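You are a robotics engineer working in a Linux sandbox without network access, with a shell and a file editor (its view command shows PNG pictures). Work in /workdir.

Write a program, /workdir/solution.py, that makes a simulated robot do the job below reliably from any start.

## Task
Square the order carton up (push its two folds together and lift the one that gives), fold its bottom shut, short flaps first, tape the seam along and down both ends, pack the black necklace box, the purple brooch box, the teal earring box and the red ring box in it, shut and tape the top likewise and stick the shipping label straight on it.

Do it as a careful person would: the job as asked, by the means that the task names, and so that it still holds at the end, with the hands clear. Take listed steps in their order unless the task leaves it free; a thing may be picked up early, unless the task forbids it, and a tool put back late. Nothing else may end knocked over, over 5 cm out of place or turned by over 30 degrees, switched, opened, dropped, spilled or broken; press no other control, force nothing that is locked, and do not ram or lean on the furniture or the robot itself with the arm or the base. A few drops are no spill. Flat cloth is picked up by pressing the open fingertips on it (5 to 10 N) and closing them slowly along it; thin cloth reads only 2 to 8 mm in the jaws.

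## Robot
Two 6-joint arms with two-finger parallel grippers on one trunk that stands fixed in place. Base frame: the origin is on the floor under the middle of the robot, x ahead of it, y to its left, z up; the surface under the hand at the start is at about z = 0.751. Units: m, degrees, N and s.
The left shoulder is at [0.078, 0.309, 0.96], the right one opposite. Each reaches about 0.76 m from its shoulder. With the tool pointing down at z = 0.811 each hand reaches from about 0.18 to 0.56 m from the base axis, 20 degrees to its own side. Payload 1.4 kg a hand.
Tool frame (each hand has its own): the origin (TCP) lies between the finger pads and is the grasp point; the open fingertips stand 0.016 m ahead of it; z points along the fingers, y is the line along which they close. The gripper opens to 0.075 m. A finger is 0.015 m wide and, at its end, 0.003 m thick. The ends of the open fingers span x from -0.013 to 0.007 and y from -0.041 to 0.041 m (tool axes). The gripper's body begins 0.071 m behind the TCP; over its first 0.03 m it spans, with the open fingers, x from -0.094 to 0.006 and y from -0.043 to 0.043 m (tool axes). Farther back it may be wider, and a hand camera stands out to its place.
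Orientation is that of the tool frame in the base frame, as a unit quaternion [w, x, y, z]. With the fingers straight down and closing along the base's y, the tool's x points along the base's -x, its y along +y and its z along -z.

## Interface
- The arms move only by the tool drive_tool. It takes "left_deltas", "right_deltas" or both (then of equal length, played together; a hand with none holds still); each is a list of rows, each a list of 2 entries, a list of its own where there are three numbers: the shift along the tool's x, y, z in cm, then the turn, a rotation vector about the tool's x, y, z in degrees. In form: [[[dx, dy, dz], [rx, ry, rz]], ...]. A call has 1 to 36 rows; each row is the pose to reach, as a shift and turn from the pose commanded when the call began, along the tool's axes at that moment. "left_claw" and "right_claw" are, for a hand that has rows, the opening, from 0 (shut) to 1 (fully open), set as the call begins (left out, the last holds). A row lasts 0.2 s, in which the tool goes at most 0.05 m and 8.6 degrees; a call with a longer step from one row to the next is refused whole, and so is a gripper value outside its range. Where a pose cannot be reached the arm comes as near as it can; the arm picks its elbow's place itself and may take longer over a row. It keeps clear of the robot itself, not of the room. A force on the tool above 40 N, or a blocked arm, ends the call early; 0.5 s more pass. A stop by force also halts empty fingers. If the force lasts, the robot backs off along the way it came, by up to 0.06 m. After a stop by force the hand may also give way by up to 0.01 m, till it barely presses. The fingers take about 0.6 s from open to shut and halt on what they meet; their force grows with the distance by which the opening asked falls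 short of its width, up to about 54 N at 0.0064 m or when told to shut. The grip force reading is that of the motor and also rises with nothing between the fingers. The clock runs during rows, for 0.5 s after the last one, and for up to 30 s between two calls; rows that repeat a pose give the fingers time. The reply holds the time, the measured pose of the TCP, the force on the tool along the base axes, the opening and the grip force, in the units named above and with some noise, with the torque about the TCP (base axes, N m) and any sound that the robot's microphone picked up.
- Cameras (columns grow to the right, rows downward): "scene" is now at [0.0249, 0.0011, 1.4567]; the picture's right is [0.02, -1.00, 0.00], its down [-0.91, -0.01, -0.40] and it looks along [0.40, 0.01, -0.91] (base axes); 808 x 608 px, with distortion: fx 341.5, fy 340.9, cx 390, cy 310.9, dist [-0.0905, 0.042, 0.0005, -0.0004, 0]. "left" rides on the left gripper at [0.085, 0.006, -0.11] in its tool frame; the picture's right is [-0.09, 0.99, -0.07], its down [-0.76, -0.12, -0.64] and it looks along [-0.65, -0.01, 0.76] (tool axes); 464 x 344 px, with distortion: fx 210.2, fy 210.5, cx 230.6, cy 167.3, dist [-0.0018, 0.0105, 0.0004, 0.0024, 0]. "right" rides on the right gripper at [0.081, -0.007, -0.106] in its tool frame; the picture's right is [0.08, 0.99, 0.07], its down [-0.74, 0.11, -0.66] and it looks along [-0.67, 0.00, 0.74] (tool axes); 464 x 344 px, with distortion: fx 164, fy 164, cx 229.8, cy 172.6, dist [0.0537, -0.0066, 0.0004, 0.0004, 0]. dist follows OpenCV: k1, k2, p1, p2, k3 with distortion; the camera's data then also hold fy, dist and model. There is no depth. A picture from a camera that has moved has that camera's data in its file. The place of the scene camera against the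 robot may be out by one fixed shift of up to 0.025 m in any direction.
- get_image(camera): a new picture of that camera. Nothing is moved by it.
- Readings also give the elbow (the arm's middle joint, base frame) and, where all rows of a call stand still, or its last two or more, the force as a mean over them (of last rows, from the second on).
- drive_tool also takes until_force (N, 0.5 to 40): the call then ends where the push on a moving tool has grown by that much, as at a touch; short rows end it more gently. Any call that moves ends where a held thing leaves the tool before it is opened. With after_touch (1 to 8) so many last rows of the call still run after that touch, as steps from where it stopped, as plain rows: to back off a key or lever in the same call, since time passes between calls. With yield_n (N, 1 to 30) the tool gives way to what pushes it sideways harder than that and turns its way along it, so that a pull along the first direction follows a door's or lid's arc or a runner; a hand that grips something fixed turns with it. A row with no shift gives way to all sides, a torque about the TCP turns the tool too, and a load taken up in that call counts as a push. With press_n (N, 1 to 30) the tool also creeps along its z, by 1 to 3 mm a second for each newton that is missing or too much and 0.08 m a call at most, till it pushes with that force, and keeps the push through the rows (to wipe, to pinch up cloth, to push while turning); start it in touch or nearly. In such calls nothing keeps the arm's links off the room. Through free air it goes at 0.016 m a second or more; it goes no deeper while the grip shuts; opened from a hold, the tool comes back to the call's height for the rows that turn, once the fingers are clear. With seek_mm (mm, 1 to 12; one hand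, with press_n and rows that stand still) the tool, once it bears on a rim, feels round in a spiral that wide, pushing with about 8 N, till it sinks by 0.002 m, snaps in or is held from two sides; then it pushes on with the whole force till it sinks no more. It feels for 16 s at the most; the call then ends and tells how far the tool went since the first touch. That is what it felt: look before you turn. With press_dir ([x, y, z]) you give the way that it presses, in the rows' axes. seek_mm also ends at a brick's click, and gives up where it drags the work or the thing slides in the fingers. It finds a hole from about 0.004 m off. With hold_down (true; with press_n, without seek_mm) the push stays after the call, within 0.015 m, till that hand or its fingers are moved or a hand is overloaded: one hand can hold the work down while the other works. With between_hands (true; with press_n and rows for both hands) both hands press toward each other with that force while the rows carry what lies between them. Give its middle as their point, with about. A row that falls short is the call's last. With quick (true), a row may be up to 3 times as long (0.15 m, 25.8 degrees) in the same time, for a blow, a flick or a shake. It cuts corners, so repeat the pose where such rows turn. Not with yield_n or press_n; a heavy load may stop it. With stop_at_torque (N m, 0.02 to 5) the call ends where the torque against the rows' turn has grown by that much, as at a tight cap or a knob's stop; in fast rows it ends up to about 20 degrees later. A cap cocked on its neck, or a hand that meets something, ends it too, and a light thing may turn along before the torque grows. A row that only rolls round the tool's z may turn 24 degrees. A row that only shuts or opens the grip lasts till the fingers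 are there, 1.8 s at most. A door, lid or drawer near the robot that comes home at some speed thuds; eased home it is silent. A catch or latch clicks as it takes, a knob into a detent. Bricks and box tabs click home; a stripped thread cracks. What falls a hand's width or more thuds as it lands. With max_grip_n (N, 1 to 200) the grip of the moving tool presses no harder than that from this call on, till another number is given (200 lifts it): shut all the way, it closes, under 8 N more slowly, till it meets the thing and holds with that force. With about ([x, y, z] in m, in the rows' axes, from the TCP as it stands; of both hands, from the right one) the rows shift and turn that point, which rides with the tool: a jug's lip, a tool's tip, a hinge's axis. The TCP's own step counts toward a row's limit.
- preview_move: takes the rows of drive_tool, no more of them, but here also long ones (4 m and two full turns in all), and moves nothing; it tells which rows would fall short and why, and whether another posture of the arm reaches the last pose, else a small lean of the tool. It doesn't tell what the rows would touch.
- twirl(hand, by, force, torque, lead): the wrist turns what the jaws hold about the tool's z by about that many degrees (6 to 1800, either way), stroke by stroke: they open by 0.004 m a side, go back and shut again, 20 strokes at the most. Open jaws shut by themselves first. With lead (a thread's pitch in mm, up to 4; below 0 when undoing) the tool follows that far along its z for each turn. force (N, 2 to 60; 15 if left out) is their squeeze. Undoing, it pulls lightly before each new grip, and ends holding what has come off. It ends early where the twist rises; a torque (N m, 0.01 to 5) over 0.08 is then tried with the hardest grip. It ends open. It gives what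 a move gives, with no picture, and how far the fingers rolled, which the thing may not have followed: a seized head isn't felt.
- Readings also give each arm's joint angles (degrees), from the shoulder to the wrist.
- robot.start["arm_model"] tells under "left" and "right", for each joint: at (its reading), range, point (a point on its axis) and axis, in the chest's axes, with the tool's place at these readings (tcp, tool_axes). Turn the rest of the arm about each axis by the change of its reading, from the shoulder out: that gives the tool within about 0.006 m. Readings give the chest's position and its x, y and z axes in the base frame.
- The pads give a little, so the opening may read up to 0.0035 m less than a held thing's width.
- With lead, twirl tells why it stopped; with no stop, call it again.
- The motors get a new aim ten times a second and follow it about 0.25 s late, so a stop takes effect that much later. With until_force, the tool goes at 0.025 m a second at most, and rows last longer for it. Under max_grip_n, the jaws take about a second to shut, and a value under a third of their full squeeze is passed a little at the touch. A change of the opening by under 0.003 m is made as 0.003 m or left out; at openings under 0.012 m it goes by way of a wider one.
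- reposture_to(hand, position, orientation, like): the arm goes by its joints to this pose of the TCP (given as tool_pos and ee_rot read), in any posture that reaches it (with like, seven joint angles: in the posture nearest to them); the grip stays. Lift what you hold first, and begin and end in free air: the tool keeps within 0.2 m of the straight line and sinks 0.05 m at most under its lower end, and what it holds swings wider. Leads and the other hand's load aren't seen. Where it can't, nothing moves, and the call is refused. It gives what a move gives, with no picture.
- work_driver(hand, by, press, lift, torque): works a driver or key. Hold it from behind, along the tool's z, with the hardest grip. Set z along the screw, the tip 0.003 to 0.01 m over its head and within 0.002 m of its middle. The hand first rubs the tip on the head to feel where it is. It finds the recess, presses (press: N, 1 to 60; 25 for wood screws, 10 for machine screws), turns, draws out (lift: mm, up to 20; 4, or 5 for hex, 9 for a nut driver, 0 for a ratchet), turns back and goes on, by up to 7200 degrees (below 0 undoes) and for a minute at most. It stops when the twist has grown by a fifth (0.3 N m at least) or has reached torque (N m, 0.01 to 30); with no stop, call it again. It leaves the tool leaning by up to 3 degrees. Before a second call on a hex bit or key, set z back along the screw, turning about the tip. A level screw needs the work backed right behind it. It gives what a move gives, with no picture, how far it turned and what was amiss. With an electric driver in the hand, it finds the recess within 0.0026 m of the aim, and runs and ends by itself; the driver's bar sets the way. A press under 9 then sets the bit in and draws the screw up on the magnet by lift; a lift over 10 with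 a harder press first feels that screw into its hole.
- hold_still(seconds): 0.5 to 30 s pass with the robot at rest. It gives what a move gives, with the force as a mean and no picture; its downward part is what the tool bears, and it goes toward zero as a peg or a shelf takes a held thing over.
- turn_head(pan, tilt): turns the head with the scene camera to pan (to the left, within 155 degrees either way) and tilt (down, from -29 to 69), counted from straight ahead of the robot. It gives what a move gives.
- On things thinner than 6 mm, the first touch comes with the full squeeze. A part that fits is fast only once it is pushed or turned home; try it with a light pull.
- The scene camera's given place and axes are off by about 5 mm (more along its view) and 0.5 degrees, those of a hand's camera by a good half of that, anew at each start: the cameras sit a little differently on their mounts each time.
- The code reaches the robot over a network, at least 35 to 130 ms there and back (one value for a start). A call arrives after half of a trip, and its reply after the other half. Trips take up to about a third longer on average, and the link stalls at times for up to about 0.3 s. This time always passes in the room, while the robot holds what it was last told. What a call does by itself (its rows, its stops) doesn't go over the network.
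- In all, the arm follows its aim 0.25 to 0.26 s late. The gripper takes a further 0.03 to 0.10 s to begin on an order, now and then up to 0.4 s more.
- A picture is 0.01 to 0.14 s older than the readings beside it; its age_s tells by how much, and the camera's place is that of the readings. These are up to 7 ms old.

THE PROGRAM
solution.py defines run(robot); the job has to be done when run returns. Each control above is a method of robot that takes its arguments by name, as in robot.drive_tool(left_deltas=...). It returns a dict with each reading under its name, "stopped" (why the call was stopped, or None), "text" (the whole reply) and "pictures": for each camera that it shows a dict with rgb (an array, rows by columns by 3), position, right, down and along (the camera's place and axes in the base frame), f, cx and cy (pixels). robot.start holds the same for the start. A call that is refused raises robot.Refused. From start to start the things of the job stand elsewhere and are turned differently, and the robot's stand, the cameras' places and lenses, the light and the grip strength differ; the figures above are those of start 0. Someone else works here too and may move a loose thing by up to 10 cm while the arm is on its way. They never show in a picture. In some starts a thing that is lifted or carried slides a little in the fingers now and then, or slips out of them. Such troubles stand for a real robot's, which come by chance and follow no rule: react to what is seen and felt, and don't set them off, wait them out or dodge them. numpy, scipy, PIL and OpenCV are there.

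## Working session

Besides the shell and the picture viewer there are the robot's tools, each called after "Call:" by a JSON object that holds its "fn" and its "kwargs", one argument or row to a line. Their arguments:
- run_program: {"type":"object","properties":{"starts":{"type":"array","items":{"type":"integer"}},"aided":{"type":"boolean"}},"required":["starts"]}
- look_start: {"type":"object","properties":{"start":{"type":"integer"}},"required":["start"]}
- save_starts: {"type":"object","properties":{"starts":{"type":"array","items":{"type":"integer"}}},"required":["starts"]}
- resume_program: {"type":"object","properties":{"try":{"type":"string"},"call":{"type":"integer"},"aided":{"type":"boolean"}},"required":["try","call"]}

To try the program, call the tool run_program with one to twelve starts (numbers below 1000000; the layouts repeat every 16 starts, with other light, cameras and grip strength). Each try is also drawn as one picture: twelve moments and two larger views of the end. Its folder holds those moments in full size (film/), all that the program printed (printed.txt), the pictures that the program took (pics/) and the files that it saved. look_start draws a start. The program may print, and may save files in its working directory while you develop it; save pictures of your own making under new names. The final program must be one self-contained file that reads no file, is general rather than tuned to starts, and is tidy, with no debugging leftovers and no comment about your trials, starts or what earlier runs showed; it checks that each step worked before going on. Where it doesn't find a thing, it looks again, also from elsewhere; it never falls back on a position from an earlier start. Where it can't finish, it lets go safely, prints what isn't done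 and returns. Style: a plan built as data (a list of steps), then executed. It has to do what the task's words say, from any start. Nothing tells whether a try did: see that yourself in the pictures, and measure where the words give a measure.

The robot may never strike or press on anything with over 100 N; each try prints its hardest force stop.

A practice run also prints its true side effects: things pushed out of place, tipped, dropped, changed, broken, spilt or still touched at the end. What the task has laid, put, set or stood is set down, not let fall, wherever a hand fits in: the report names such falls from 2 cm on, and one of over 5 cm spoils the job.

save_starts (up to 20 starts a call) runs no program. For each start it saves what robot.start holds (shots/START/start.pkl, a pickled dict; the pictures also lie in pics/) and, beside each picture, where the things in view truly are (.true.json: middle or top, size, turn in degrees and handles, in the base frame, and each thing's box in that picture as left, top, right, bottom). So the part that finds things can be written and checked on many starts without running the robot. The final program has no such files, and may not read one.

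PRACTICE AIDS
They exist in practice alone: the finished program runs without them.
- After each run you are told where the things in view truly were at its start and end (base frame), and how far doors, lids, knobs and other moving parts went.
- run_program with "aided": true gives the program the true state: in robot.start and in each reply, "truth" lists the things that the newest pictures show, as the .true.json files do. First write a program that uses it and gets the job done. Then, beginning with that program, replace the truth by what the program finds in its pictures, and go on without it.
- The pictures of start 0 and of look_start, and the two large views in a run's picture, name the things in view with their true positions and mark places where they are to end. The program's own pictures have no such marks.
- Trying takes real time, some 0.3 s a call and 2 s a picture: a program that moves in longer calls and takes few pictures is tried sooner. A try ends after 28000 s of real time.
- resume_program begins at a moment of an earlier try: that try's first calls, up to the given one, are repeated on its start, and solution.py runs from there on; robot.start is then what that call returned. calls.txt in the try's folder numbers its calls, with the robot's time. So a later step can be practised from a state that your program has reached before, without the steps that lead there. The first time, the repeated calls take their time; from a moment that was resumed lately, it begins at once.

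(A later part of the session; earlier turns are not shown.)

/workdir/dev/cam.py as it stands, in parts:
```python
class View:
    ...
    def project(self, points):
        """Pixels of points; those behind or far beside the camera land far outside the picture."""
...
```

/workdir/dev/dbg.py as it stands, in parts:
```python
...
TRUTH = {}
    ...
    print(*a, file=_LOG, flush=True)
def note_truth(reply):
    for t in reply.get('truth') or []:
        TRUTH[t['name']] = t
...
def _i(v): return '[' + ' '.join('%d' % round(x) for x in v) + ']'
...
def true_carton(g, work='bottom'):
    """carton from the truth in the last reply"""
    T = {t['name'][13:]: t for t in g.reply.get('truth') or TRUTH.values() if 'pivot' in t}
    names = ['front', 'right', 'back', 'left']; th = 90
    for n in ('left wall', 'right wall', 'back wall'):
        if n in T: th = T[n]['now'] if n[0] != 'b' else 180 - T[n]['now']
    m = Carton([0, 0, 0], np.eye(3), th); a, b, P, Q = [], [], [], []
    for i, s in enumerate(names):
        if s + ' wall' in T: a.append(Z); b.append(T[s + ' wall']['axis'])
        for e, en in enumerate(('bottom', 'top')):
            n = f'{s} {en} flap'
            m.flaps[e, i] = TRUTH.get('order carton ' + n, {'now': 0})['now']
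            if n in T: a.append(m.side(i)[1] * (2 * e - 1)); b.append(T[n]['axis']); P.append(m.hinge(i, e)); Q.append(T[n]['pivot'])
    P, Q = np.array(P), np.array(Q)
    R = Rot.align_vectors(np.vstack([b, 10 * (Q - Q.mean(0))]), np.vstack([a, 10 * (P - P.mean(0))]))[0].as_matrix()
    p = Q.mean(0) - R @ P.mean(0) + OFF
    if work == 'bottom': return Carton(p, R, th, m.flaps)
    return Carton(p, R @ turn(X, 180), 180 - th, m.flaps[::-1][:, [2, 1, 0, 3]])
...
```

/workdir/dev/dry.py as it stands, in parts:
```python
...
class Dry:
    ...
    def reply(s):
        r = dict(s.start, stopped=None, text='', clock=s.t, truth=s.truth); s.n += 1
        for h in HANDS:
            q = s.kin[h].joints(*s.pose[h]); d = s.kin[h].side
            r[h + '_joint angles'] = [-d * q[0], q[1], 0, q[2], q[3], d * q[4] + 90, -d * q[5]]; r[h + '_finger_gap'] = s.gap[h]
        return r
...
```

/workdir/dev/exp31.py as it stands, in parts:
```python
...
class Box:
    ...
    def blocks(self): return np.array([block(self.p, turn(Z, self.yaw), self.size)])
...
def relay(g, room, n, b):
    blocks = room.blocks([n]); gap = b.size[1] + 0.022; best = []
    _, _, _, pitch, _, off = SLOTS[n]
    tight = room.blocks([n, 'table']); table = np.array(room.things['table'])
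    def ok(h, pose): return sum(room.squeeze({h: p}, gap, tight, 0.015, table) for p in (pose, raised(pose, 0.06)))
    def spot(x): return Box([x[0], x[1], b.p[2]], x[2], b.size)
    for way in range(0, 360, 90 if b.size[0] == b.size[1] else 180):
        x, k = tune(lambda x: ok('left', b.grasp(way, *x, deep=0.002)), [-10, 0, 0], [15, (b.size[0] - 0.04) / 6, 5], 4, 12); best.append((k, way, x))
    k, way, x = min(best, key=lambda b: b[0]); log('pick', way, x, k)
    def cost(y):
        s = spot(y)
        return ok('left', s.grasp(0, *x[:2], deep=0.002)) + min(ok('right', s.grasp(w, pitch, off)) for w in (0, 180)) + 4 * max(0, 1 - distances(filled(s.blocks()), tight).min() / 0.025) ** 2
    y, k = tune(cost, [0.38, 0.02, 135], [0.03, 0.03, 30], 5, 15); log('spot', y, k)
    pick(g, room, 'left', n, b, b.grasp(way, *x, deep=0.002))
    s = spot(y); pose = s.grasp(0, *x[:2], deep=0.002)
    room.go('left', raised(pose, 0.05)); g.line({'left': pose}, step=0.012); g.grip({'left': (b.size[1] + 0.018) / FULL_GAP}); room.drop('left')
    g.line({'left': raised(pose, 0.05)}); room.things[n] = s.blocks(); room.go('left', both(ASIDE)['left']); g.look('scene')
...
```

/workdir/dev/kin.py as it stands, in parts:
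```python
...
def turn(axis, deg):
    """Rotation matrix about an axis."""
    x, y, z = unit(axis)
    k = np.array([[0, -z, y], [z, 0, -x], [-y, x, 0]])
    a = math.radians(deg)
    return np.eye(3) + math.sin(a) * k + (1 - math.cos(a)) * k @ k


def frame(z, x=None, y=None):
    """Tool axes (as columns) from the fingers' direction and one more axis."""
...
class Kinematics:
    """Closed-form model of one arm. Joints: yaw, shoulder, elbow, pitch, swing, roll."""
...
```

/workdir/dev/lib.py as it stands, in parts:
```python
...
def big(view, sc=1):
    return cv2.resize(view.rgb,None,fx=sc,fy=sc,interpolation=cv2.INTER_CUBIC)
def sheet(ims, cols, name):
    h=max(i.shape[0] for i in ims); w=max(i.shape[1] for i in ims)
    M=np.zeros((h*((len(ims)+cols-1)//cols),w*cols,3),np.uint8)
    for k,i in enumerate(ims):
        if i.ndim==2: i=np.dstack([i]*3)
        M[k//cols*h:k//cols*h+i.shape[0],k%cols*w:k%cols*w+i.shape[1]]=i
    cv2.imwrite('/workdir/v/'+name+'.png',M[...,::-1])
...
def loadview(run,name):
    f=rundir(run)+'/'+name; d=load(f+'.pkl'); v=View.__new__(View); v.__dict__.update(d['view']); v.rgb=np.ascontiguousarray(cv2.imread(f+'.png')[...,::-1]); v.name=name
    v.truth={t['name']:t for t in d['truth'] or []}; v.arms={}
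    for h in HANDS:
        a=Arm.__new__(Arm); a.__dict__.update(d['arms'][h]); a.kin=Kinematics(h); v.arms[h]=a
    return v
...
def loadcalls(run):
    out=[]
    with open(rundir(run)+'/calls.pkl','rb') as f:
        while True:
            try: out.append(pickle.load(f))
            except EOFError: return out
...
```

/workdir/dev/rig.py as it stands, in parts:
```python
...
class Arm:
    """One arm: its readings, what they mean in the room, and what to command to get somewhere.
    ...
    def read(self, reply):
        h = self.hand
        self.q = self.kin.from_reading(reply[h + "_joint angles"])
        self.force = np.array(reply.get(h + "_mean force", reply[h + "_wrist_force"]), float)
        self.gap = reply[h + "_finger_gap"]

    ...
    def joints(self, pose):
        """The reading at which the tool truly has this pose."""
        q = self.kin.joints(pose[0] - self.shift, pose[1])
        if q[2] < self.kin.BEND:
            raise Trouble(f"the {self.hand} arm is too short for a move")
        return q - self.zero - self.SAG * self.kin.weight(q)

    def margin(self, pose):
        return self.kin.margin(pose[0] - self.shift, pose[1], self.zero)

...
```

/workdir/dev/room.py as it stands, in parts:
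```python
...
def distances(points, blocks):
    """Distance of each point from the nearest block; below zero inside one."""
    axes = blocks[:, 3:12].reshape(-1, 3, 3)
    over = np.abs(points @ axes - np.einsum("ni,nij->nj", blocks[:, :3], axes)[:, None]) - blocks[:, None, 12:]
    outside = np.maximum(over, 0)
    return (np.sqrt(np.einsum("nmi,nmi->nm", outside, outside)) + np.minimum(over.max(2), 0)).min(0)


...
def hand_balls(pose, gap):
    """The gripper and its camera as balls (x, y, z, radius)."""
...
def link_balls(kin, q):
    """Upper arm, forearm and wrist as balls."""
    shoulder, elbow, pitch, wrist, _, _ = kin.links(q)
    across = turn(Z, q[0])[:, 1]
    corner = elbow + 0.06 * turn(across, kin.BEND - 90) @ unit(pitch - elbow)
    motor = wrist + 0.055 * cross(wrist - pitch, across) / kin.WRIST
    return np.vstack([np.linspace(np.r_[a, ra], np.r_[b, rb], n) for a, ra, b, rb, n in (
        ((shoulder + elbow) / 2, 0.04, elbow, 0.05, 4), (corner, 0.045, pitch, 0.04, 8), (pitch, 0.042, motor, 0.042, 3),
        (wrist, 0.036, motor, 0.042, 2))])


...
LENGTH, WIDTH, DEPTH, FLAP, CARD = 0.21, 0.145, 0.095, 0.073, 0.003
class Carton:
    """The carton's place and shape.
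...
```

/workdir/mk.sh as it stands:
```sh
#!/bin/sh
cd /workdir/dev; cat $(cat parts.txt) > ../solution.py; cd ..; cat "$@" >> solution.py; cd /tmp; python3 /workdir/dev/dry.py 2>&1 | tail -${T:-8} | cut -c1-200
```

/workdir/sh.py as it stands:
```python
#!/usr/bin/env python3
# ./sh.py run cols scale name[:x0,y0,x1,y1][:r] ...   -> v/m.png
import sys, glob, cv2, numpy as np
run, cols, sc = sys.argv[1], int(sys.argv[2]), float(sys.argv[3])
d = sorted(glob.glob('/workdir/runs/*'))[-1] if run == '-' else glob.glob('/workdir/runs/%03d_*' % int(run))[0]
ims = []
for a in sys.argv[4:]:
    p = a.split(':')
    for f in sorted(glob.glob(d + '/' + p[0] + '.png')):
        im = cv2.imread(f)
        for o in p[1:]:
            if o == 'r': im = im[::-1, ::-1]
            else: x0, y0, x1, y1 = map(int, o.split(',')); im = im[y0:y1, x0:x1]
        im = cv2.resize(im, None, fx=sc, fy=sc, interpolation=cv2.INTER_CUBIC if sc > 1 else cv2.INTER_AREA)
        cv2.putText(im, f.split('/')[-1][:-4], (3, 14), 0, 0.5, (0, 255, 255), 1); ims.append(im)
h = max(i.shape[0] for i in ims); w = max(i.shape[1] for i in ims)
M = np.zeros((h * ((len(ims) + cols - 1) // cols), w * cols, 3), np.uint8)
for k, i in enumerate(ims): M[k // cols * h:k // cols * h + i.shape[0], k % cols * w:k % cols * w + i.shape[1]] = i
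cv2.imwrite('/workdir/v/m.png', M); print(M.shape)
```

```bash
cd /workdir && sed -i 's/\[0.38, 0.02, 135\], \[0.03, 0.03, 30\]/[0.38, 0.0, 140], [0.015, 0.03, 30]/; s/0.41, -0.2\([],]\)/0.42, -0.25\1/g; s/-65/-72/g' dev/exp31.py && T=60 ./mk.sh dev/prim.py dev/exp31.py | grep -v '^    '
```

```text
shift ('left', 2, -1) [65.653  0.001] 0.0
pick 180 [-10.   0.   0.] 0.0
spot [  0.379  -0.025 153.894] 5.806049653132861e-05
[(np.float64(5.806049653132249e-05), 180), (np.float64(8.804438659954872), 0)]
pick 180 [-10.   0.   0.] 0.0
spot [  0.38   0.   140.  ] 0.0
[(0.0, 180), (np.float64(6.870593819645816), 0)]
pick 180 [-18.413   0.     -1.449] 0.0
spot [  0.38   0.   140.  ] 0.0
[(0.0, 180), (np.float64(2.6487005121347007), 0)]
pick 180 [-28.575   0.      0.262] 1.1478413969479018e-05
spot [  0.38   0.   140.  ] 0.0
[(0.0, 0), (0.0, 180), (25.284863999585763, 90), (248.88120544864833, 270)]
dry ok: 127 calls, 182 s
```

Call:
{"fn": "resume_program", "kwargs": {
  "try": "041_start3",
  "call": 186,
  "aided": true
}}

```text
start 3: the program crashed; ended at 314 s after 27 calls; force stops 0; side effects: order necklace is still touched; picture: runs/042_start3/film.png
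truly, at the start (base frame, m): order carton middle [0.466, -0.13, 0.746], turned -87.0 degrees; black necklace box middle [0.392, 0.201, 0.759], turned -120.0 degrees; order carton inside top [0.424, -0.132, 0.82], turned -87.0 degrees; purple brooch box middle [0.351, 0.082, 0.761], turned -90.0 degrees; teal earring box middle [0.457, 0.096, 0.76], turned -101.0 degrees; red ring box middle [0.498, 0.204, 0.765], turned -83.0 degrees; shipping label middle [0.595, 0.101, 0.82], turned -95.0 degrees; order carton left bottom flap middle [0.384, -0.101, 0.752], turned to 0.0 degrees (shut 90.0, open 0.0); order carton front bottom flap middle [0.382, -0.133, 0.746], turned to 0.0 degrees (shut 90.0, open 0.0); order carton left wall middle [0.465, -0.097, 0.752], turned to 2.0 degrees (shut 90.0, open 0.0); order carton back bottom flap middle [0.389, -0.278, 0.755], turned to 0.0 degrees (shut 90.0, open 0.0); order carton back wall middle [0.473, -0.274, 0.755], turned to 178.0 degrees (shut 90.0, open 0.0); order carton left top flap middle [0.545, -0.093, 0.752], turned to 0.0 degrees (shut 90.0, open 0.0); order carton front top flap middle [0.55, -0.126, 0.746], turned to 0.0 degrees (shut 90.0, open 0.0); order carton back top flap middle [0.557, -0.271, 0.755], turned to 0.0 degrees (shut 90.0, open 0.0); label feeder middle [0.621, 0.098, 0.782], turned -95.0 degrees
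truly, at the end (base frame, m): order carton middle [0.418, -0.26, 0.794], turned 165.0 degrees; black necklace box middle [0.379, -0.026, 0.807], turned -116.0 degrees; purple brooch box middle [0.351, 0.082, 0.761], turned -90.0 degrees; teal earring box middle [0.457, 0.096, 0.76], turned -101.0 degrees; red ring box middle [0.498, 0.204, 0.765], turned -83.0 degrees; shipping label middle [0.592, 0.126, 0.82], turned -123.0 degrees; order carton back wall middle [0.449, -0.115, 0.794], turned to 92.7 degrees (shut 90.0, open 0.0); order carton back top flap middle [0.449, -0.116, 0.878], turned to 1.0 degrees (shut 90.0, open 0.0); order carton right wall middle [0.33, -0.16, 0.794], turned to 87.3 degrees (shut 90.0, open 0.0); order carton right top flap middle [0.331, -0.161, 0.875], turned to 1.3 degrees (shut 90.0, open 0.0); order carton left wall middle [0.537, -0.214, 0.794], turned to 87.3 degrees (shut 90.0, open 0.0); order carton left top flap middle [0.537, -0.214, 0.875], turned to -0.5 degrees (shut 90.0, open 0.0); label feeder middle [0.621, 0.098, 0.782], turned -95.0 degrees
truly, parts that move: order carton left bottom flap turns from 90 (shut) to 0 (open) degrees: 0 at the start, 0 to 98.2 on the way, 95.4 at the end; order carton front bottom flap turns from 90 (shut) to 0 (open) degrees: 0 at the start, 0 to 90.5 on the way, 90.4 at the end; order carton left wall turns from 90 (shut) to 0 (open) degrees: 2 at the start, 2 to 87.3 on the way, 87.3 at the end; order carton back bottom flap turns from 90 (shut) to 0 (open) degrees: 0 at the start, 0 to 90.5 on the way, 90.4 at the end; order carton back wall turns from 90 (shut) to 0 (open) degrees: 178 at the start, 92.7 to 178 on the way, 92.7 at the end; order carton left top flap turns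 from 90 (shut) to 0 (open) degrees: 0 at the start, -0.5 to 0 on the way, -0.5 at the end; order carton front top flap turns from 90 (shut) to 0 (open) degrees: 0 at the start, 0 to 1.2 on the way, 1.2 at the end; order carton back top flap turns from 90 (shut) to 0 (open) degrees: 0 at the start, 0 to 1 on the way, 1 at the end
solution.py:991: UserWarning: Optimal rotation is not uniquely or poorly defined for the given sets of vectors.
  R = Rot.align_vectors(np.vstack([b, 10 * (Q - Q.mean(0))]), np.vstack([a, 10 * (P - P.mean(0))]))[0].as_matrix()
Traceback (most recent call last):
  File "solution.py", line 1148, in run
    pack(g, room, n); checkpoint(g, n, z0=z0)
    ~~~~^^^^^^^^^^^^
  File "solution.py", line 1132, in pack
    room.go('right', path[0]); g.line({'right': path[1:]}, step=0.012); report(g, n, c); g.look('scene')
    ~~~~~~~^^^^^^^^^^^^^^^^^^
  File "solution.py", line 808, in go
    if not self.rig.swing({hand: self.route(hand, goal, gap)}, {} if claw is None else {hand: claw}, step):
           ~~~~~~~~~~~~~~^^^^^^^^^^^^^^^^^^^^^^^^^^^^^^^^^^^^^^^^^^^^^^^^^^^^^^^^^^^^^^^^^^^^^^^^^^^^^^^^^
  File "solution.py", line 343, in swing
    return self.play({h: path[1:] for h, path in paths.items()}, claws)
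           ~~~~~~~~~^^^^^^^^^^^^^^^^^^^^^^^^^^^^^^^^^^^^^^^^^^^^^^^^^^^
  File "solution.py", line 298, in play
    poses = {h: self.arm[h].commands(list(path) + [path[-1]] * (n - len(path)), (push or {}).get(h)) for h, path in paths.items()}
                ~~~~~~~~~~~~~~~~~~~~^^^^^^^^^^^^^^^^^^^^^^^^^^^^^^^^^^^^^^^^^^^^^^^^^^^^^^^^^^^^^^^^
  File "solution.py", line 242, in commands
    raise Trouble(f"a joint of the {self.hand} arm would pass its end")
<run_path>.Trouble: a joint of the right arm would pass its end
```

```bash
cd /workdir && ./lg 400 200 | grep -v -E '^#.*g[0-9.]+ *$|^PIC [0-9a-z]* *$'
```

```text
/workdir/runs/042_start3/
PIC 187s C[0.418,-0.248,0.794] y163 t90 ftf=1.2 label[0.592,0.126,0.82] y-123 t0
shift ('right', 0, 1) [30.836  0.045] 1.361302638517313
#188 t=269 r[415 -402 1041] e[0 0 1] f[0 0 0] g38.0  fbf=90 gun[0.559,-0.454,0.774] y34 t0 ktf=1 lbf=96 lw=87 rtf=1.3
pick 180 [-10.   0.   0.] 0.0
spot [  0.379  -0.025 153.894] 5.806049653132861e-05
#197 t=285 l[388 202 828] e[-1 0 -1] f[0 0 -1] g64.0  kbf=90 kw=93 rw=87
#202 t=293 l[378 -24 817] e[-1 1 -2] f[0 0 0] g41.0  C[0.418,-0.25,0.794] y164 t90
#203 t=295 l[377 -23 768] e[-2 2 -1] f[0 0 0] g41.0  C[0.418,-0.251,0.794] y164 t90 lbf=95
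#204 t=296 l[377 -24 768] e[-2 1 -1] f[0 0 0] g60.0  C[0.418,-0.26,0.794] y165 t90
    black necklace box [0.382, -0.022, 0.759] -116.0 0 
[(np.float64(5.806049653132249e-05), 180), (np.float64(4.247382758083074), 0)]
```

```bash
cd /workdir && ./lg 400 200 | head -14; ./sh.py - 3 0.8 '*s:150,100,650,400' '*[lr]:r'
```

```text
/workdir/runs/042_start3/
PIC 187s C[0.418,-0.248,0.794] y163 t90 ftf=1.2 label[0.592,0.126,0.82] y-123 t0
shift ('right', 0, 1) [30.836  0.045] 1.361302638517313
#188 t=269 r[415 -402 1041] e[0 0 1] f[0 0 0] g38.0  fbf=90 gun[0.559,-0.454,0.774] y34 t0 ktf=1 lbf=96 lw=87 rtf=1.3
#189 t=271 r[415 -402 993] e[0 1 -2] f[0 0 1] g38.0  
#190 t=272 r[414 -401 993] e[-1 1 -1] f[0 0 0] g0.0  
#191 t=275 r[365 -315 996] e[2 0 1] f[0 0 0] g0.0  
#192 t=276 r[364 -315 994] e[1 1 0] f[0 0 -1] g22.0  
#193 t=277 r[363 -314 1033] e[0 1 -1] f[0 0 0] g22.0  
#194 t=278 l[165 562 999] e[1 0 -2] f[0 0 1] g75.0  
#195 t=281 r[161 -588 1001] e[1 0 0] f[0 0 -1] g22.0  
PIC 196s 
pick 180 [-10.   0.   0.] 0.0
spot [  0.379  -0.025 153.894] 5.806049653132861e-05
(550, 1200, 3)
```

View /workdir/v/m.png

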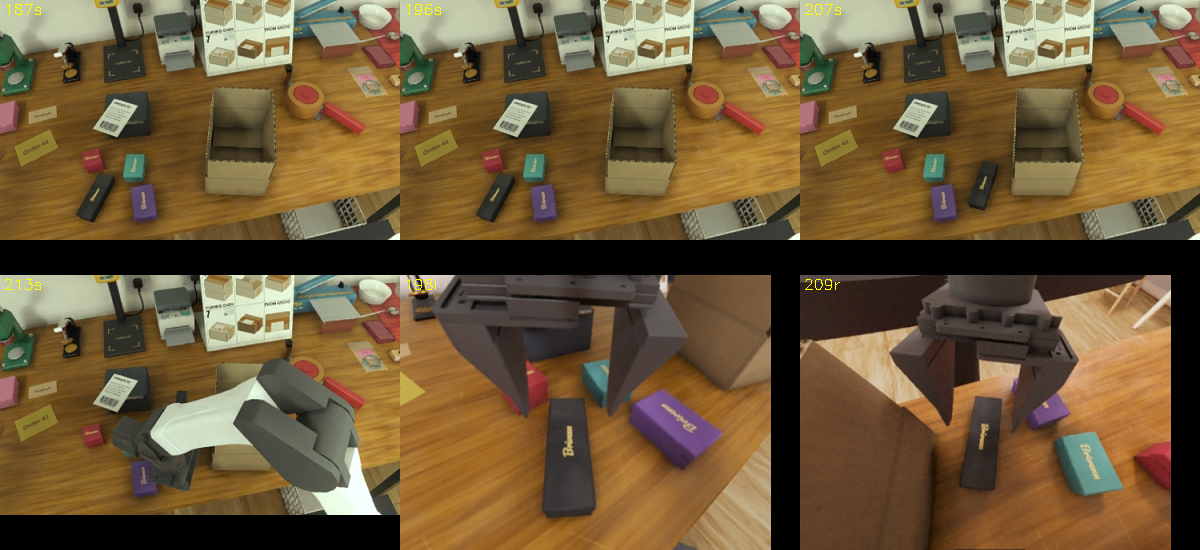

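```bash
cd /workdir && python3 - <<'E'
s=open('dev/dbg.py').read()
s=s.replace("""def note_truth(reply):
""","""FRESH = []
def note_truth(reply):
    if sum('flap' in t['name'] for t in reply.get('truth') or []) >= 3: FRESH[:] = reply['truth']
""")
s=s.replace("g.reply.get('truth') or TRUTH.values() if 'pivot'","FRESH or TRUTH.values() if 'pivot'")
open('dev/dbg.py','w').write(s)
E
T=2 ./mk.sh dev/prim.py dev/exp31.py
```

```text
    red ring box [0.498, 0.204, 0.765] -83.0 0 [-409 211 24]
dry ok: 127 calls, 182 s
```

Call:
{"fn": "resume_program", "kwargs": {
  "try": "041_start3",
  "call": 186,
  "aided": true
}}

```text
start 3: the program ran to its end; ended at 488 s after 122 calls; force stops 0; side effects: none; picture: runs/043_start3/film.png
truly, at the start (base frame, m): order carton middle [0.466, -0.13, 0.746], turned -87.0 degrees; black necklace box middle [0.392, 0.201, 0.759], turned -120.0 degrees; order carton inside top [0.424, -0.132, 0.82], turned -87.0 degrees; purple brooch box middle [0.351, 0.082, 0.761], turned -90.0 degrees; teal earring box middle [0.457, 0.096, 0.76], turned -101.0 degrees; red ring box middle [0.498, 0.204, 0.765], turned -83.0 degrees; shipping label middle [0.595, 0.101, 0.82], turned -95.0 degrees; order carton left bottom flap middle [0.384, -0.101, 0.752], turned to 0.0 degrees (shut 90.0, open 0.0); order carton front bottom flap middle [0.382, -0.133, 0.746], turned to 0.0 degrees (shut 90.0, open 0.0); order carton left wall middle [0.465, -0.097, 0.752], turned to 2.0 degrees (shut 90.0, open 0.0); order carton back bottom flap middle [0.389, -0.278, 0.755], turned to 0.0 degrees (shut 90.0, open 0.0); order carton back wall middle [0.473, -0.274, 0.755], turned to 178.0 degrees (shut 90.0, open 0.0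); order carton left top flap middle [0.545, -0.093, 0.752], turned to 0.0 degrees (shut 90.0, open 0.0); order carton front top flap middle [0.55, -0.126, 0.746], turned to 0.0 degrees (shut 90.0, open 0.0); order carton back top flap middle [0.557, -0.271, 0.755], turned to 0.0 degrees (shut 90.0, open 0.0); label feeder middle [0.621, 0.098, 0.782], turned -95.0 degrees
truly, at the end (base frame, m): order carton middle [0.355, -0.285, 0.794], turned 108.0 degrees; teal earring box middle [0.45, -0.043, 0.77], turned -75.0 degrees; red ring box middle [0.464, -0.304, 0.783], turned 25.0 degrees; shipping label middle [0.592, 0.126, 0.82], turned -123.0 degrees; order carton left top flap middle [0.459, -0.36, 0.875], turned to -0.5 degrees (shut 90.0, open 0.0); order carton front top flap middle [0.356, -0.285, 0.878], turned to 1.0 degrees (shut 90.0, open 0.0); order carton left wall middle [0.458, -0.36, 0.794], turned to 87.3 degrees (shut 90.0, open 0.0); order carton back top flap middle [0.494, -0.232, 0.878], turned to -0.9 degrees (shut 90.0, open 0.0); red tape gun middle [0.559, -0.454, 0.774], turned 34.0 degrees; order carton back wall middle [0.494, -0.232, 0.794], turned to 92.7 degrees (shut 90.0, open 0.0)
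truly, parts that move: order carton left bottom flap turns from 90 (shut) to 0 (open) degrees: 0 at the start, 0 to 95.5 on the way, 91.1 at the end; order carton front bottom flap turns from 90 (shut) to 0 (open) degrees: 0 at the start, 0 to 90.4 on the way, 90.4 at the end; order carton left wall turns from 90 (shut) to 0 (open) degrees: 2 at the start, 2 to 87.3 on the way, 87.3 at the end; order carton back bottom flap turns from 90 (shut) to 0 (open) degrees: 0 at the start, 0 to 90.4 on the way, 90.3 at the end; order carton back wall turns from 90 (shut) to 0 (open) degrees: 178 at the start, 92.7 to 178 on the way, 92.7 at the end; order carton left top flap turns from 90 (shut) to 0 (open) degrees: 0 at the start, -0.5 to 0 on the way, -0.5 at the end; order carton front top flap turns from 90 (shut) to 0 (open) degrees: 0 at the start, 0 to 1.2 on the way, 1 at the end; order carton back top flap turns from 90 (shut) to 0 (open) degrees: 0 at the start, -1 to 0.9 on the way, -0.9 at the end
```

```bash
cd /workdir && ./lg 400 200 | grep -v -E '^#.*g[0-9.]+ *$|^PIC [0-9a-z]* *$'
```

```text
/workdir/runs/043_start3/
PIC 187s C[0.418,-0.248,0.794] y163 t90 ftf=1.2 label[0.592,0.126,0.82] y-123 t0
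shift ('left', 2, -1) [65.653  0.001] 0.0
#188 t=272 l[446 -102 939] e[-1 1 -2] f[0 0 0] g38.0  kbf=90 ktf=1 lbf=96 lw=87 rtf=1.3
#190 t=274 l[445 -103 896] e[-2 -1 0] f[1 0 0] g2.0  C[0.416,-0.249,0.794] y162 t90 ktf=0 lbf=95
#191 t=278 l[489 -224 895] e[0 1 -1] f[-1 2 1] g2.0  C[0.355,-0.285,0.794] y108 t90 fbf=90 ktf=1
#192 t=279 l[488 -223 891] e[-1 2 -5] f[-1 1 1] g22.0  C[0.356,-0.285,0.794] y108 t90
pick 180 [-10.   0.   0.] 0.0
spot [  0.379  -0.025 153.894] 5.806049653132861e-05
#197 t=290 l[388 202 828] e[0 1 0] f[0 0 -1] g63.8  rbf=95 rw=87
#203 t=300 l[379 -25 816] e[-1 0 -3] f[0 0 2] g41.0  kw=93
    black necklace box [0.381, -0.023, 0.759] -117.0 0 
[(np.float64(5.806049653132249e-05), 180), (np.float64(8.804438659954872), 0)]
#217 t=326 r[414 -234 953] e[-1 -1 -3] f[0 0 1] g41.0  gun[0.559,-0.454,0.774] y34 t0
#218 t=330 r[438 -223 786] e[-2 -1 -2] f[0 0 1] g41.0  rbf=92
    black necklace box [0.445, -0.217, 0.775] 18.0 25 [-25 31 34]
#220 t=331 r[437 -223 785] e[-3 -1 -3] f[0 0 1] g53.0  rbf=91
    black necklace box [0.449, -0.217, 0.766] 17.0 4 [-24 35 25]
    black necklace box [0.449, -0.217, 0.766] 17.0 4 [-24 35 25]
    black necklace box [0.449, -0.217, 0.766] 17.0 4 [-24 35 25]
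CHECKPOINT black necklace box 224
pick 180 [-10.   0.   0.] 0.0
spot [  0.38   0.   140.  ] 0.0
    purple brooch box [0.334, -0.014, 0.761] -94.0 0 
[(0.0, 180), (np.float64(6.870593819645816), 0)]
#245 t=381 r[422 -274 807] e[15 5 14] f[-1 -2 -2] g0.0 the right forearm leant on something, up to 8 N C[0.358,-0.284,0.801] y108 t93 ktf=-1
    purple brooch box [0.346, -0.009, 0.761] -95.0 0 [-254 1 20]
#247 t=382 r[423 -274 807] e[17 5 14] f[-1 -2 -3] g65.5 the right forearm leant on something, up to 9 N C[0.358,-0.284,0.802] y108 t93
    purple brooch box [0.346, -0.009, 0.761] -95.0 0 [-254 1 20]
#248 t=385 r[425 -266 958] e[0 2 -2] f[0 0 1] g65.5 the right forearm leant on something, up to 7 N C[0.355,-0.285,0.794] y108 t90 ftf=1.1 rbf=90
    purple brooch box [0.346, -0.009, 0.761] -95.0 0 [-254 1 20]
    purple brooch box [0.346, -0.009, 0.761] -95.0 0 [-254 1 20]
CHECKPOINT purple brooch box 251
pick 180 [-18.413   0.     -1.449] 0.0
spot [  0.38   0.   140.  ] 0.0
    teal earring box [0.421, 0.032, 0.77] -161.0 90 
[(0.0, 180), (np.float64(2.6487005121347007), 0)]
#274 t=432 r[412 -223 805] e[19 2 16] f[-2 1 -2] g0.0 the right forearm leant on something, up to 9 N C[0.359,-0.284,0.804] y108 t94
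    teal earring box [0.421, 0.032, 0.77] -161.0 90 [-269 85 29]
#276 t=433 r[415 -223 804] e[22 2 14] f[-2 1 -3] g61.0 the right forearm leant on something, up to 9 N C[0.36,-0.284,0.806] y108 t95
    teal earring box [0.421, 0.032, 0.77] -161.0 90 [-269 85 29]
#277 t=436 r[412 -224 956] e[0 0 -3] f[0 -1 2] g61.0 the right forearm leant on something, up to 8 N C[0.355,-0.285,0.794] y108 t90 ftf=1
    teal earring box [0.421, 0.032, 0.77] -161.0 90 [-269 85 29]
    teal earring box [0.421, 0.032, 0.77] -161.0 90 [-269 85 29]
CHECKPOINT teal earring box 280
pick 180 [-28.575   0.      0.262] 1.1478413969479018e-05
spot [  0.38   0.   140.  ] 0.0
    red ring box [0.398, -0.013, 0.797] -130.0 0 
[(0.0, 0), (0.0, 180), (25.284863999585763, 90), (248.88120544864833, 270)]
    red ring box [0.456, -0.293, 0.805] 20.0 19 [50 18 64]
    red ring box [0.465, -0.304, 0.783] 25.0 44 [64 23 42]
PIC 305r lbf=91
    red ring box [0.464, -0.304, 0.783] 25.0 44 [63 22 42]
    red ring box [0.464, -0.304, 0.783] 25.0 44 [63 22 42]
CHECKPOINT red ring box 307
```

```bash
cd /workdir; ./lg 400 200 | sed -n '/CHECKPOINT black/,/#244/p'; ./lg 400 200 | sed -n '/CHECKPOINT teal/,/#303/p'; ./sh.py - 3 0.8 '2[2-4]*s:150,100,650,400' '2[2-4]*[lr]:r'
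```

```text
CHECKPOINT black necklace box 224
pick 180 [-10.   0.   0.] 0.0
spot [  0.38   0.   140.  ] 0.0
#225 t=339 l[346 83 833] e[-1 1 0] f[0 0 -1] g75.0  
PIC 226l 
#227 t=340 l[347 82 773] e[-1 -1 0] f[0 0 -2] g75.0  
#228 t=345 l[347 81 771] e[-1 -1 -2] f[0 0 0] g0.3  
#229 t=347 l[346 83 820] e[-1 0 -2] f[0 0 3] g0.3  
#230 t=350 l[380 0 823] e[0 0 1] f[0 0 0] g0.3  
#231 t=351 l[380 0 791] e[0 0 18] f[2 -2 -10] g0.0  
#232 t=352 l[389 2 791] e[9 2 18] f[0 -2 -9] g72.0  
#233 t=353 l[380 1 821] e[0 1 -2] f[0 0 0] g72.2  
#234 t=357 l[164 562 1001] e[0 0 0] f[0 0 0] g72.2  
PIC 235s 
    purple brooch box [0.334, -0.014, 0.761] -94.0 0 
[(0.0, 180), (np.float64(6.870593819645816), 0)]
#236 t=362 r[363 13 834] e[-1 0 -2] f[0 0 0] g75.0  
PIC 237r 
#238 t=364 r[362 14 791] e[-2 1 15] f[3 0 -5] g75.0  
#239 t=364 r[362 13 790] e[-2 0 15] f[3 -1 -8] g75.0  
#240 t=365 r[362 13 790] e[-3 0 15] f[4 -1 -11] g75.0  
#241 t=370 r[366 7 791] e[1 -6 15] f[2 -1 -10] g0.0  
#242 t=372 r[365 14 826] e[1 1 1] f[0 0 -1] g0.0  
PIC 243s 
#244 t=377 r[426 -268 961] e[0 0 1] f[0 0 0] g0.0  
CHECKPOINT teal earring box 280
pick 180 [-28.575   0.      0.262] 1.1478413969479018e-05
spot [  0.38   0.   140.  ] 0.0
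#281 t=442 l[494 206 841] e[0 1 0] f[0 0 -1] g70.7  
PIC 282l 
#283 t=443 l[493 204 780] e[-1 -1 0] f[0 0 -1] g70.7  
#284 t=446 l[493 204 780] e[-1 -1 -1] f[0 0 0] g47.0  
#285 t=447 l[492 204 828] e[-2 0 -3] f[0 0 2] g47.0  
#286 t=449 l[378 3 828] e[-1 2 -2] f[0 0 0] g47.0  
#287 t=451 l[393 -14 808] e[13 -14 28] f[3 -3 -11] g47.3  
#288 t=452 l[386 -6 791] e[6 -7 10] f[1 -1 -4] g66.3  
#289 t=453 l[379 2 830] e[0 1 0] f[0 0 1] g66.3  
#290 t=457 l[164 562 1001] e[1 0 0] f[0 0 1] g66.3  
PIC 291s 
    red ring box [0.398, -0.013, 0.797] -130.0 0 
[(0.0, 0), (0.0, 180), (25.284863999585763, 90), (248.88120544864833, 270)]
#292 t=462 r[380 -3 841] e[-1 -3 -2] f[0 0 1] g70.0  
PIC 293r 
#294 t=464 r[382 -1 791] e[1 0 7] f[0 1 -3] g70.0  
#295 t=464 r[381 -1 790] e[0 0 6] f[0 2 -7] g70.0  
#296 t=465 r[380 0 790] e[-1 0 6] f[-1 2 -8] g70.0  
#297 t=468 r[376 -4 790] e[-5 -3 6] f[0 2 -8] g47.5  
#298 t=469 r[382 -1 833] e[1 0 -1] f[0 0 -1] g47.5  
PIC 299s 
#300 t=475 r[440 -308 966] e[1 1 -2] f[0 0 0] g47.5  
#301 t=479 r[461 -310 797] e[-3 -1 -2] f[1 0 0] g47.5  
    red ring box [0.456, -0.293, 0.805] 20.0 19 [50 18 64]
PIC 302s 
#303 t=480 r[462 -310 797] e[-2 -1 -2] f[-1 0 1] g59.5  
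(825, 1200, 3)
```

View /workdir/v/m.png

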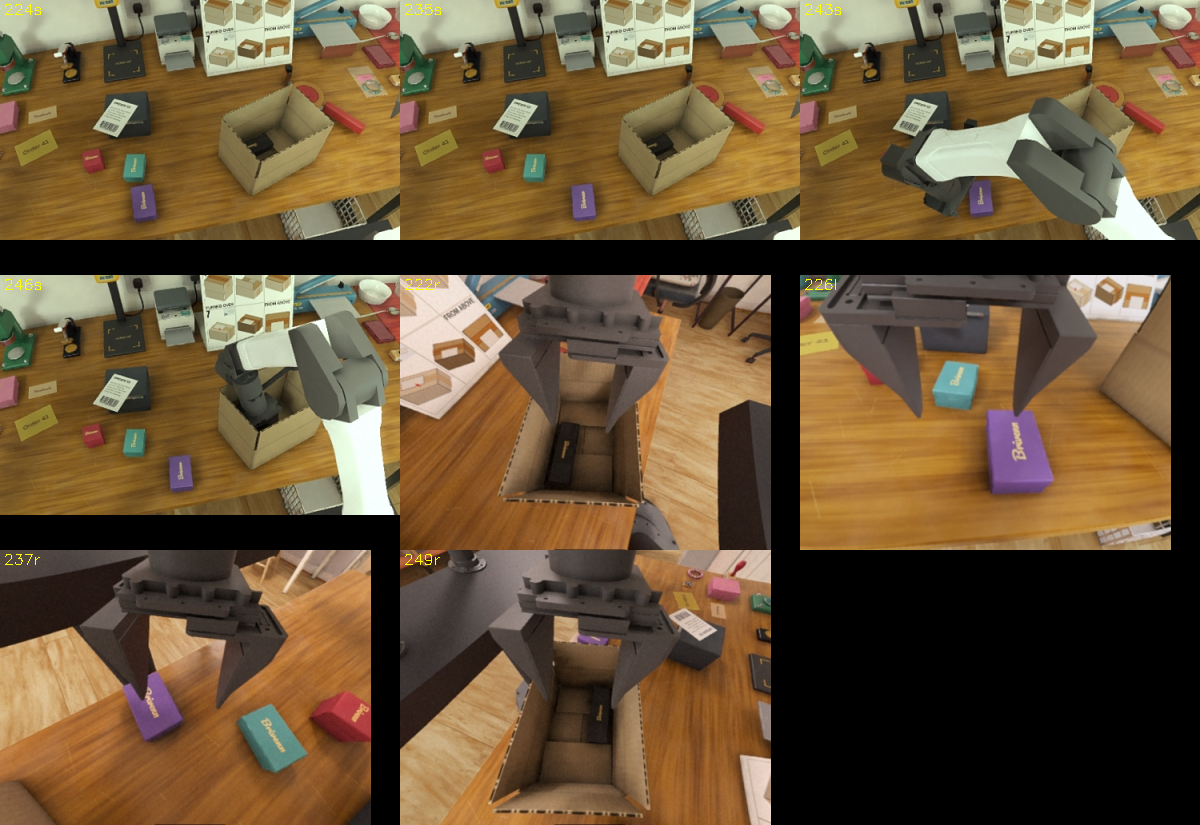

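```bash
cd /workdir && cat > /tmp/l.py <<'E'
exec(open('/workdir/dev/lib.py').read())
for c in loadcalls(43):
    note_truth(c['reply'])
    if c['n'] in (218,245,274,301):
        a=Arm.__new__(Arm); a.__dict__.update(c['arms']['right']); a.kin=Kinematics('right')
        m=true_carton(None,'top'); b=link_balls(a.kin,a.q+a.zero)+np.r_[a.shift,0]; h=hand_balls(a.pose,a.gap)
        d=distances(h[:,:3],m.blocks())-h[:,3]
        print(c['n'],a.q,_i(1000*(distances(b[:,:3],m.blocks())-b[:,3])[-6:]),_i(1000*d[-9:]),d[:-9].min())
ims=[]
for n in ('219s','246s','275s'):
    v=loadview(43,n); a=v.arms['right']; im=big(v,3)
    for b in (link_balls(a.kin,a.q+a.zero)+np.r_[a.shift,0])[-5:]:
        p=v.project(b[:3]); r=b[3]*v.f[0]/((b[:3]-v.p)@v.R[:,2]); cv2.circle(im,tuple(int(x) for x in p*3),int(r*3),(0,255,0),1)
    ims.append(im[450:1050,1200:1750])
sheet(ims,3,'m')
E
python3 /tmp/l.py
```

```text
218 [ -2.7  33.  118.9  11.7  20.5  68.6] [44 42 32 2 2 2] [32 22 11 6 38 36 33 31 -6] 0.010633414165488577
245 [ 17.6  44.6  88.1  65.5 -15.1 -91.7] [77 75 30 -12 25 -12] [23 18 20 32 41 41 41 41 19] 0.005996165073663408
274 [ 2.5 46.6 84.1 66.7  7.7 73.8] [80 78 33 -12 31 -12] [31 28 29 39 46 45 45 32 11] 0.017254254525785495
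301 [   7.3   26.7  122.2   12.2   -6.  -101.1] [68 66 56 35 20 35] [32 24 20 27 41 30 12 -1 12] 0.011674108920850303
```

View /workdir/v/m.png

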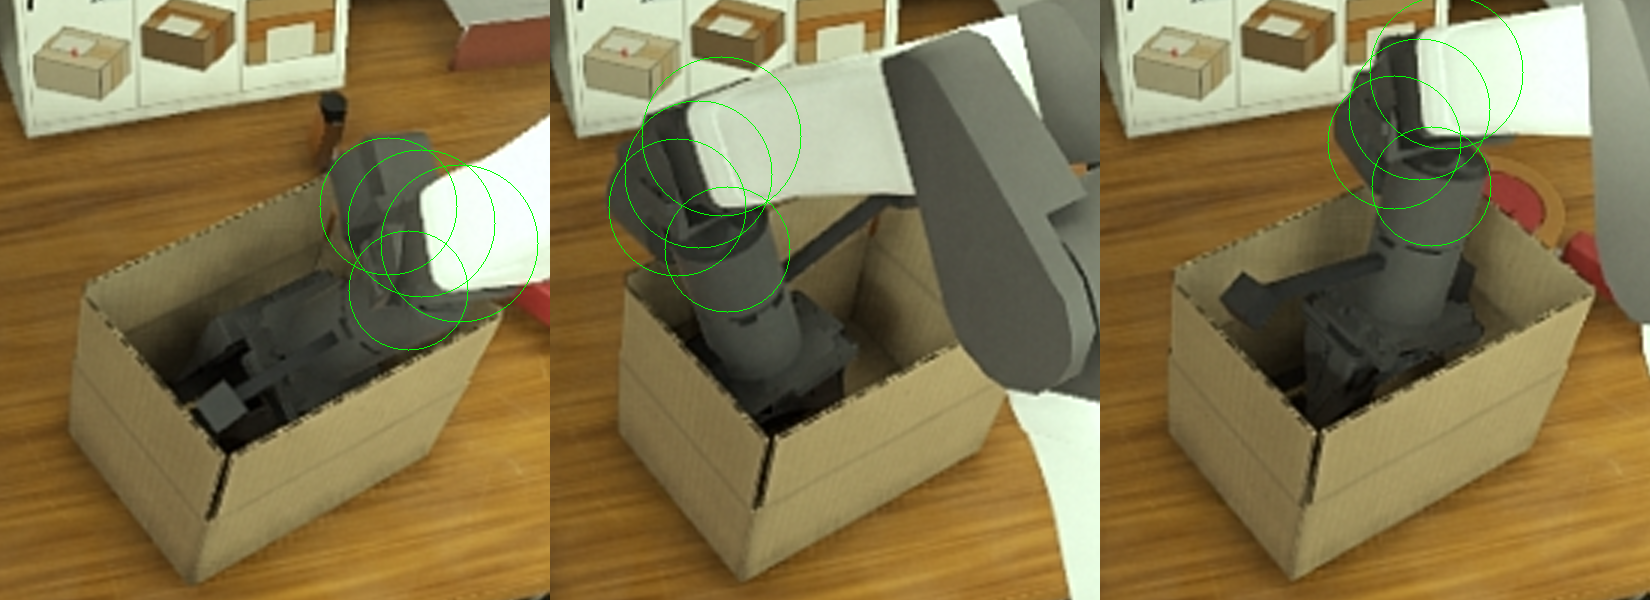

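```bash
cd /workdir && python3 - <<'E'
s=open('dev/room.py').read()
s=s.replace("(pitch, 0.042, motor, 0.042, 3),\n        (wrist, 0.036, motor, 0.042, 2))","(pitch, 0.042, motor, 0.032, 3),\n        (wrist, 0.032, motor, 0.032, 3), (motor, 0.032, motor + (pitch - wrist) * 0.6, 0.036, 2))")
open('dev/room.py','w').write(s)
E
cat > /tmp/l.py <<'E'
exec(open('/workdir/dev/lib.py').read())
from scipy.optimize import minimize
c=Carton([0,0,0.002+DEPTH/2],np.eye(3)); c.flaps[1]=90
W=c.blocks()[:8]; K=Kinematics('right')
def pose(size,e,sx,sy,x):
    th,ph,off,up=x*[10,10,.01,.01]; l=np.sign(ph)
    Rb=turn(X,ph); pb=np.array([sx,sy,0.011+up+abs(Rb[2,1])*size[1]/2+Rb[2,2]*size[2]/2])
    R=Rb@turn(Y,-e*th)@frame(-Z,x=e*X)
    return (pb+Rb@[e*off,0,size[2]/2+0.003],R)
def parts(size,e,sx,sy,x,yaw):
    p,R=pose(size,e,sx,sy,x); Rc=turn(Z,yaw); o=np.array([0.42,-0.25,0.748])
    L=link_balls(K,K.joints(o+Rc@p,Rc@R)); L[:,:3]=(L[:,:3]-o)@Rc
    b=hand_balls((p,R),size[1]+0.008)
    return np.array([100*(distances(s[:,:3],w[None])-s[:,3]).min() for w in W for s in (b,L)]+[K.margin(o+Rc@p,Rc@R)/6])
for name,size,e,sx,sys_ in (('black',(0.125,0.042,0.028),-1,-0.03,(0.015,0.025,0.035)),('purple',(0.085,0.054,0.032),1,0.045,(-0.015,-0.005,0.005,0.02,0.03)),('teal',(0.07,0.05,0.03),-1,-0.048,(-0.015,-0.005,0.005,0.02)),('teal+',(0.07,0.05,0.03),1,0.0625,(0.02,)),('red',(0.048,0.048,0.04),1,0.068,(-0.04,-0.03,-0.02,0.02,0.035))):
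  for sy in sys_:
    s=''
    for yaw in (-62,-80,-98):
        r=minimize(lambda z:-z[-1],[1.5,sy*40+0.05,0,0.4,0],constraints=dict(type='ineq',fun=lambda z:parts(size,e,sx,sy,z[:-1],yaw)-z[-1]),bounds=[(0,3),(-3,3),(-100*size[0]/2+1.8,100*size[0]/2-1.8),(0,0.4),(-5,5)],method='SLSQP',options=dict(maxiter=30,eps=0.02))
        s+='  | %d: %.1f %s'%(yaw,10*parts(size,e,sx,sy,r.x[:-1],yaw).min(),_i(10*r.x[:-1]))
    print(name,sy,s)
E
python3 /tmp/l.py
```

```text
black 0.015   | -62: 9.0 [12 13 -16 4]  | -80: 13.4 [16 14 -7 4]  | -98: 14.2 [18 15 -4 4]
black 0.025   | -62: 8.9 [12 17 -15 4]  | -80: 11.2 [15 21 -10 4]  | -98: 11.2 [15 21 -10 4]
black 0.035   | -62: -1.3 [12 12 0 4]  | -80: -1.3 [12 12 0 4]  | -98: -1.3 [12 12 0 4]
purple -0.015   | -62: 0.7 [2 -11 16 4]  | -80: 4.7 [5 -8 -1 4]  | -98: 2.0 [1 -9 -10 4]
purple -0.005   | -62: 8.0 [12 -2 -24 4]  | -80: 7.0 [11 -1 -24 4]  | -98: 7.1 [11 -1 -24 4]
purple 0.005   | -62: 10.8 [13 5 -24 4]  | -80: 10.8 [13 5 -24 4]  | -98: 10.8 [13 5 -24 4]
purple 0.02   | -62: 11.0 [14 20 -24 4]  | -80: 11.0 [14 20 -24 4]  | -98: 11.0 [14 20 -24 4]
purple 0.03   | -62: -0.8 [0 11 -9 4]  | -80: -0.9 [21 19 1 3]  | -98: -1.4 [16 16 8 1]
teal -0.015   | -62: 4.6 [7 -6 0 4]  | -80: 0.2 [4 -7 17 4]  | -98: 4.3 [6 -7 -1 4]
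teal -0.005   | -62: 6.8 [16 1 -9 4]  | -80: 6.8 [14 1 -17 4]  | -98: 7.6 [15 1 -17 4]
teal 0.005   | -62: 10.4 [20 7 7 4]  | -80: 11.4 [16 6 -17 4]  | -98: 12.2 [17 5 -17 4]
teal 0.02   | -62: 8.9 [16 18 -17 4]  | -80: 10.6 [17 20 -17 4]  | -98: 10.6 [17 20 -17 4]
teal+ 0.02   | -62: 9.1 [20 20 12 4]  | -80: 9.3 [19 20 11 4]  | -98: 5.1 [12 19 -2 4]
red -0.04   | -62: -1.3 [18 -7 -1 4]  | -80: -1.3 [13 -14 0 4]  | -98: -1.3 [12 -15 0 4]
red -0.03   | -62: 5.8 [3 -16 -6 4]  | -80: 5.2 [2 -15 -6 4]  | -98: 5.2 [2 -15 -6 4]
red -0.02   | -62: 9.1 [6 -12 -1 4]  | -80: 8.5 [5 -11 -3 4]  | -98: 8.4 [4 -11 -4 4]
red 0.02   | -62: 13.8 [13 18 -6 4]  | -80: 13.8 [13 18 -6 4]  | -98: 13.8 [13 18 -6 4]
red 0.035   | -62: -1.3 [16 14 0 4]  | -80: -1.3 [16 14 0 4]  | -98: -1.3 [16 14 0 4]
```

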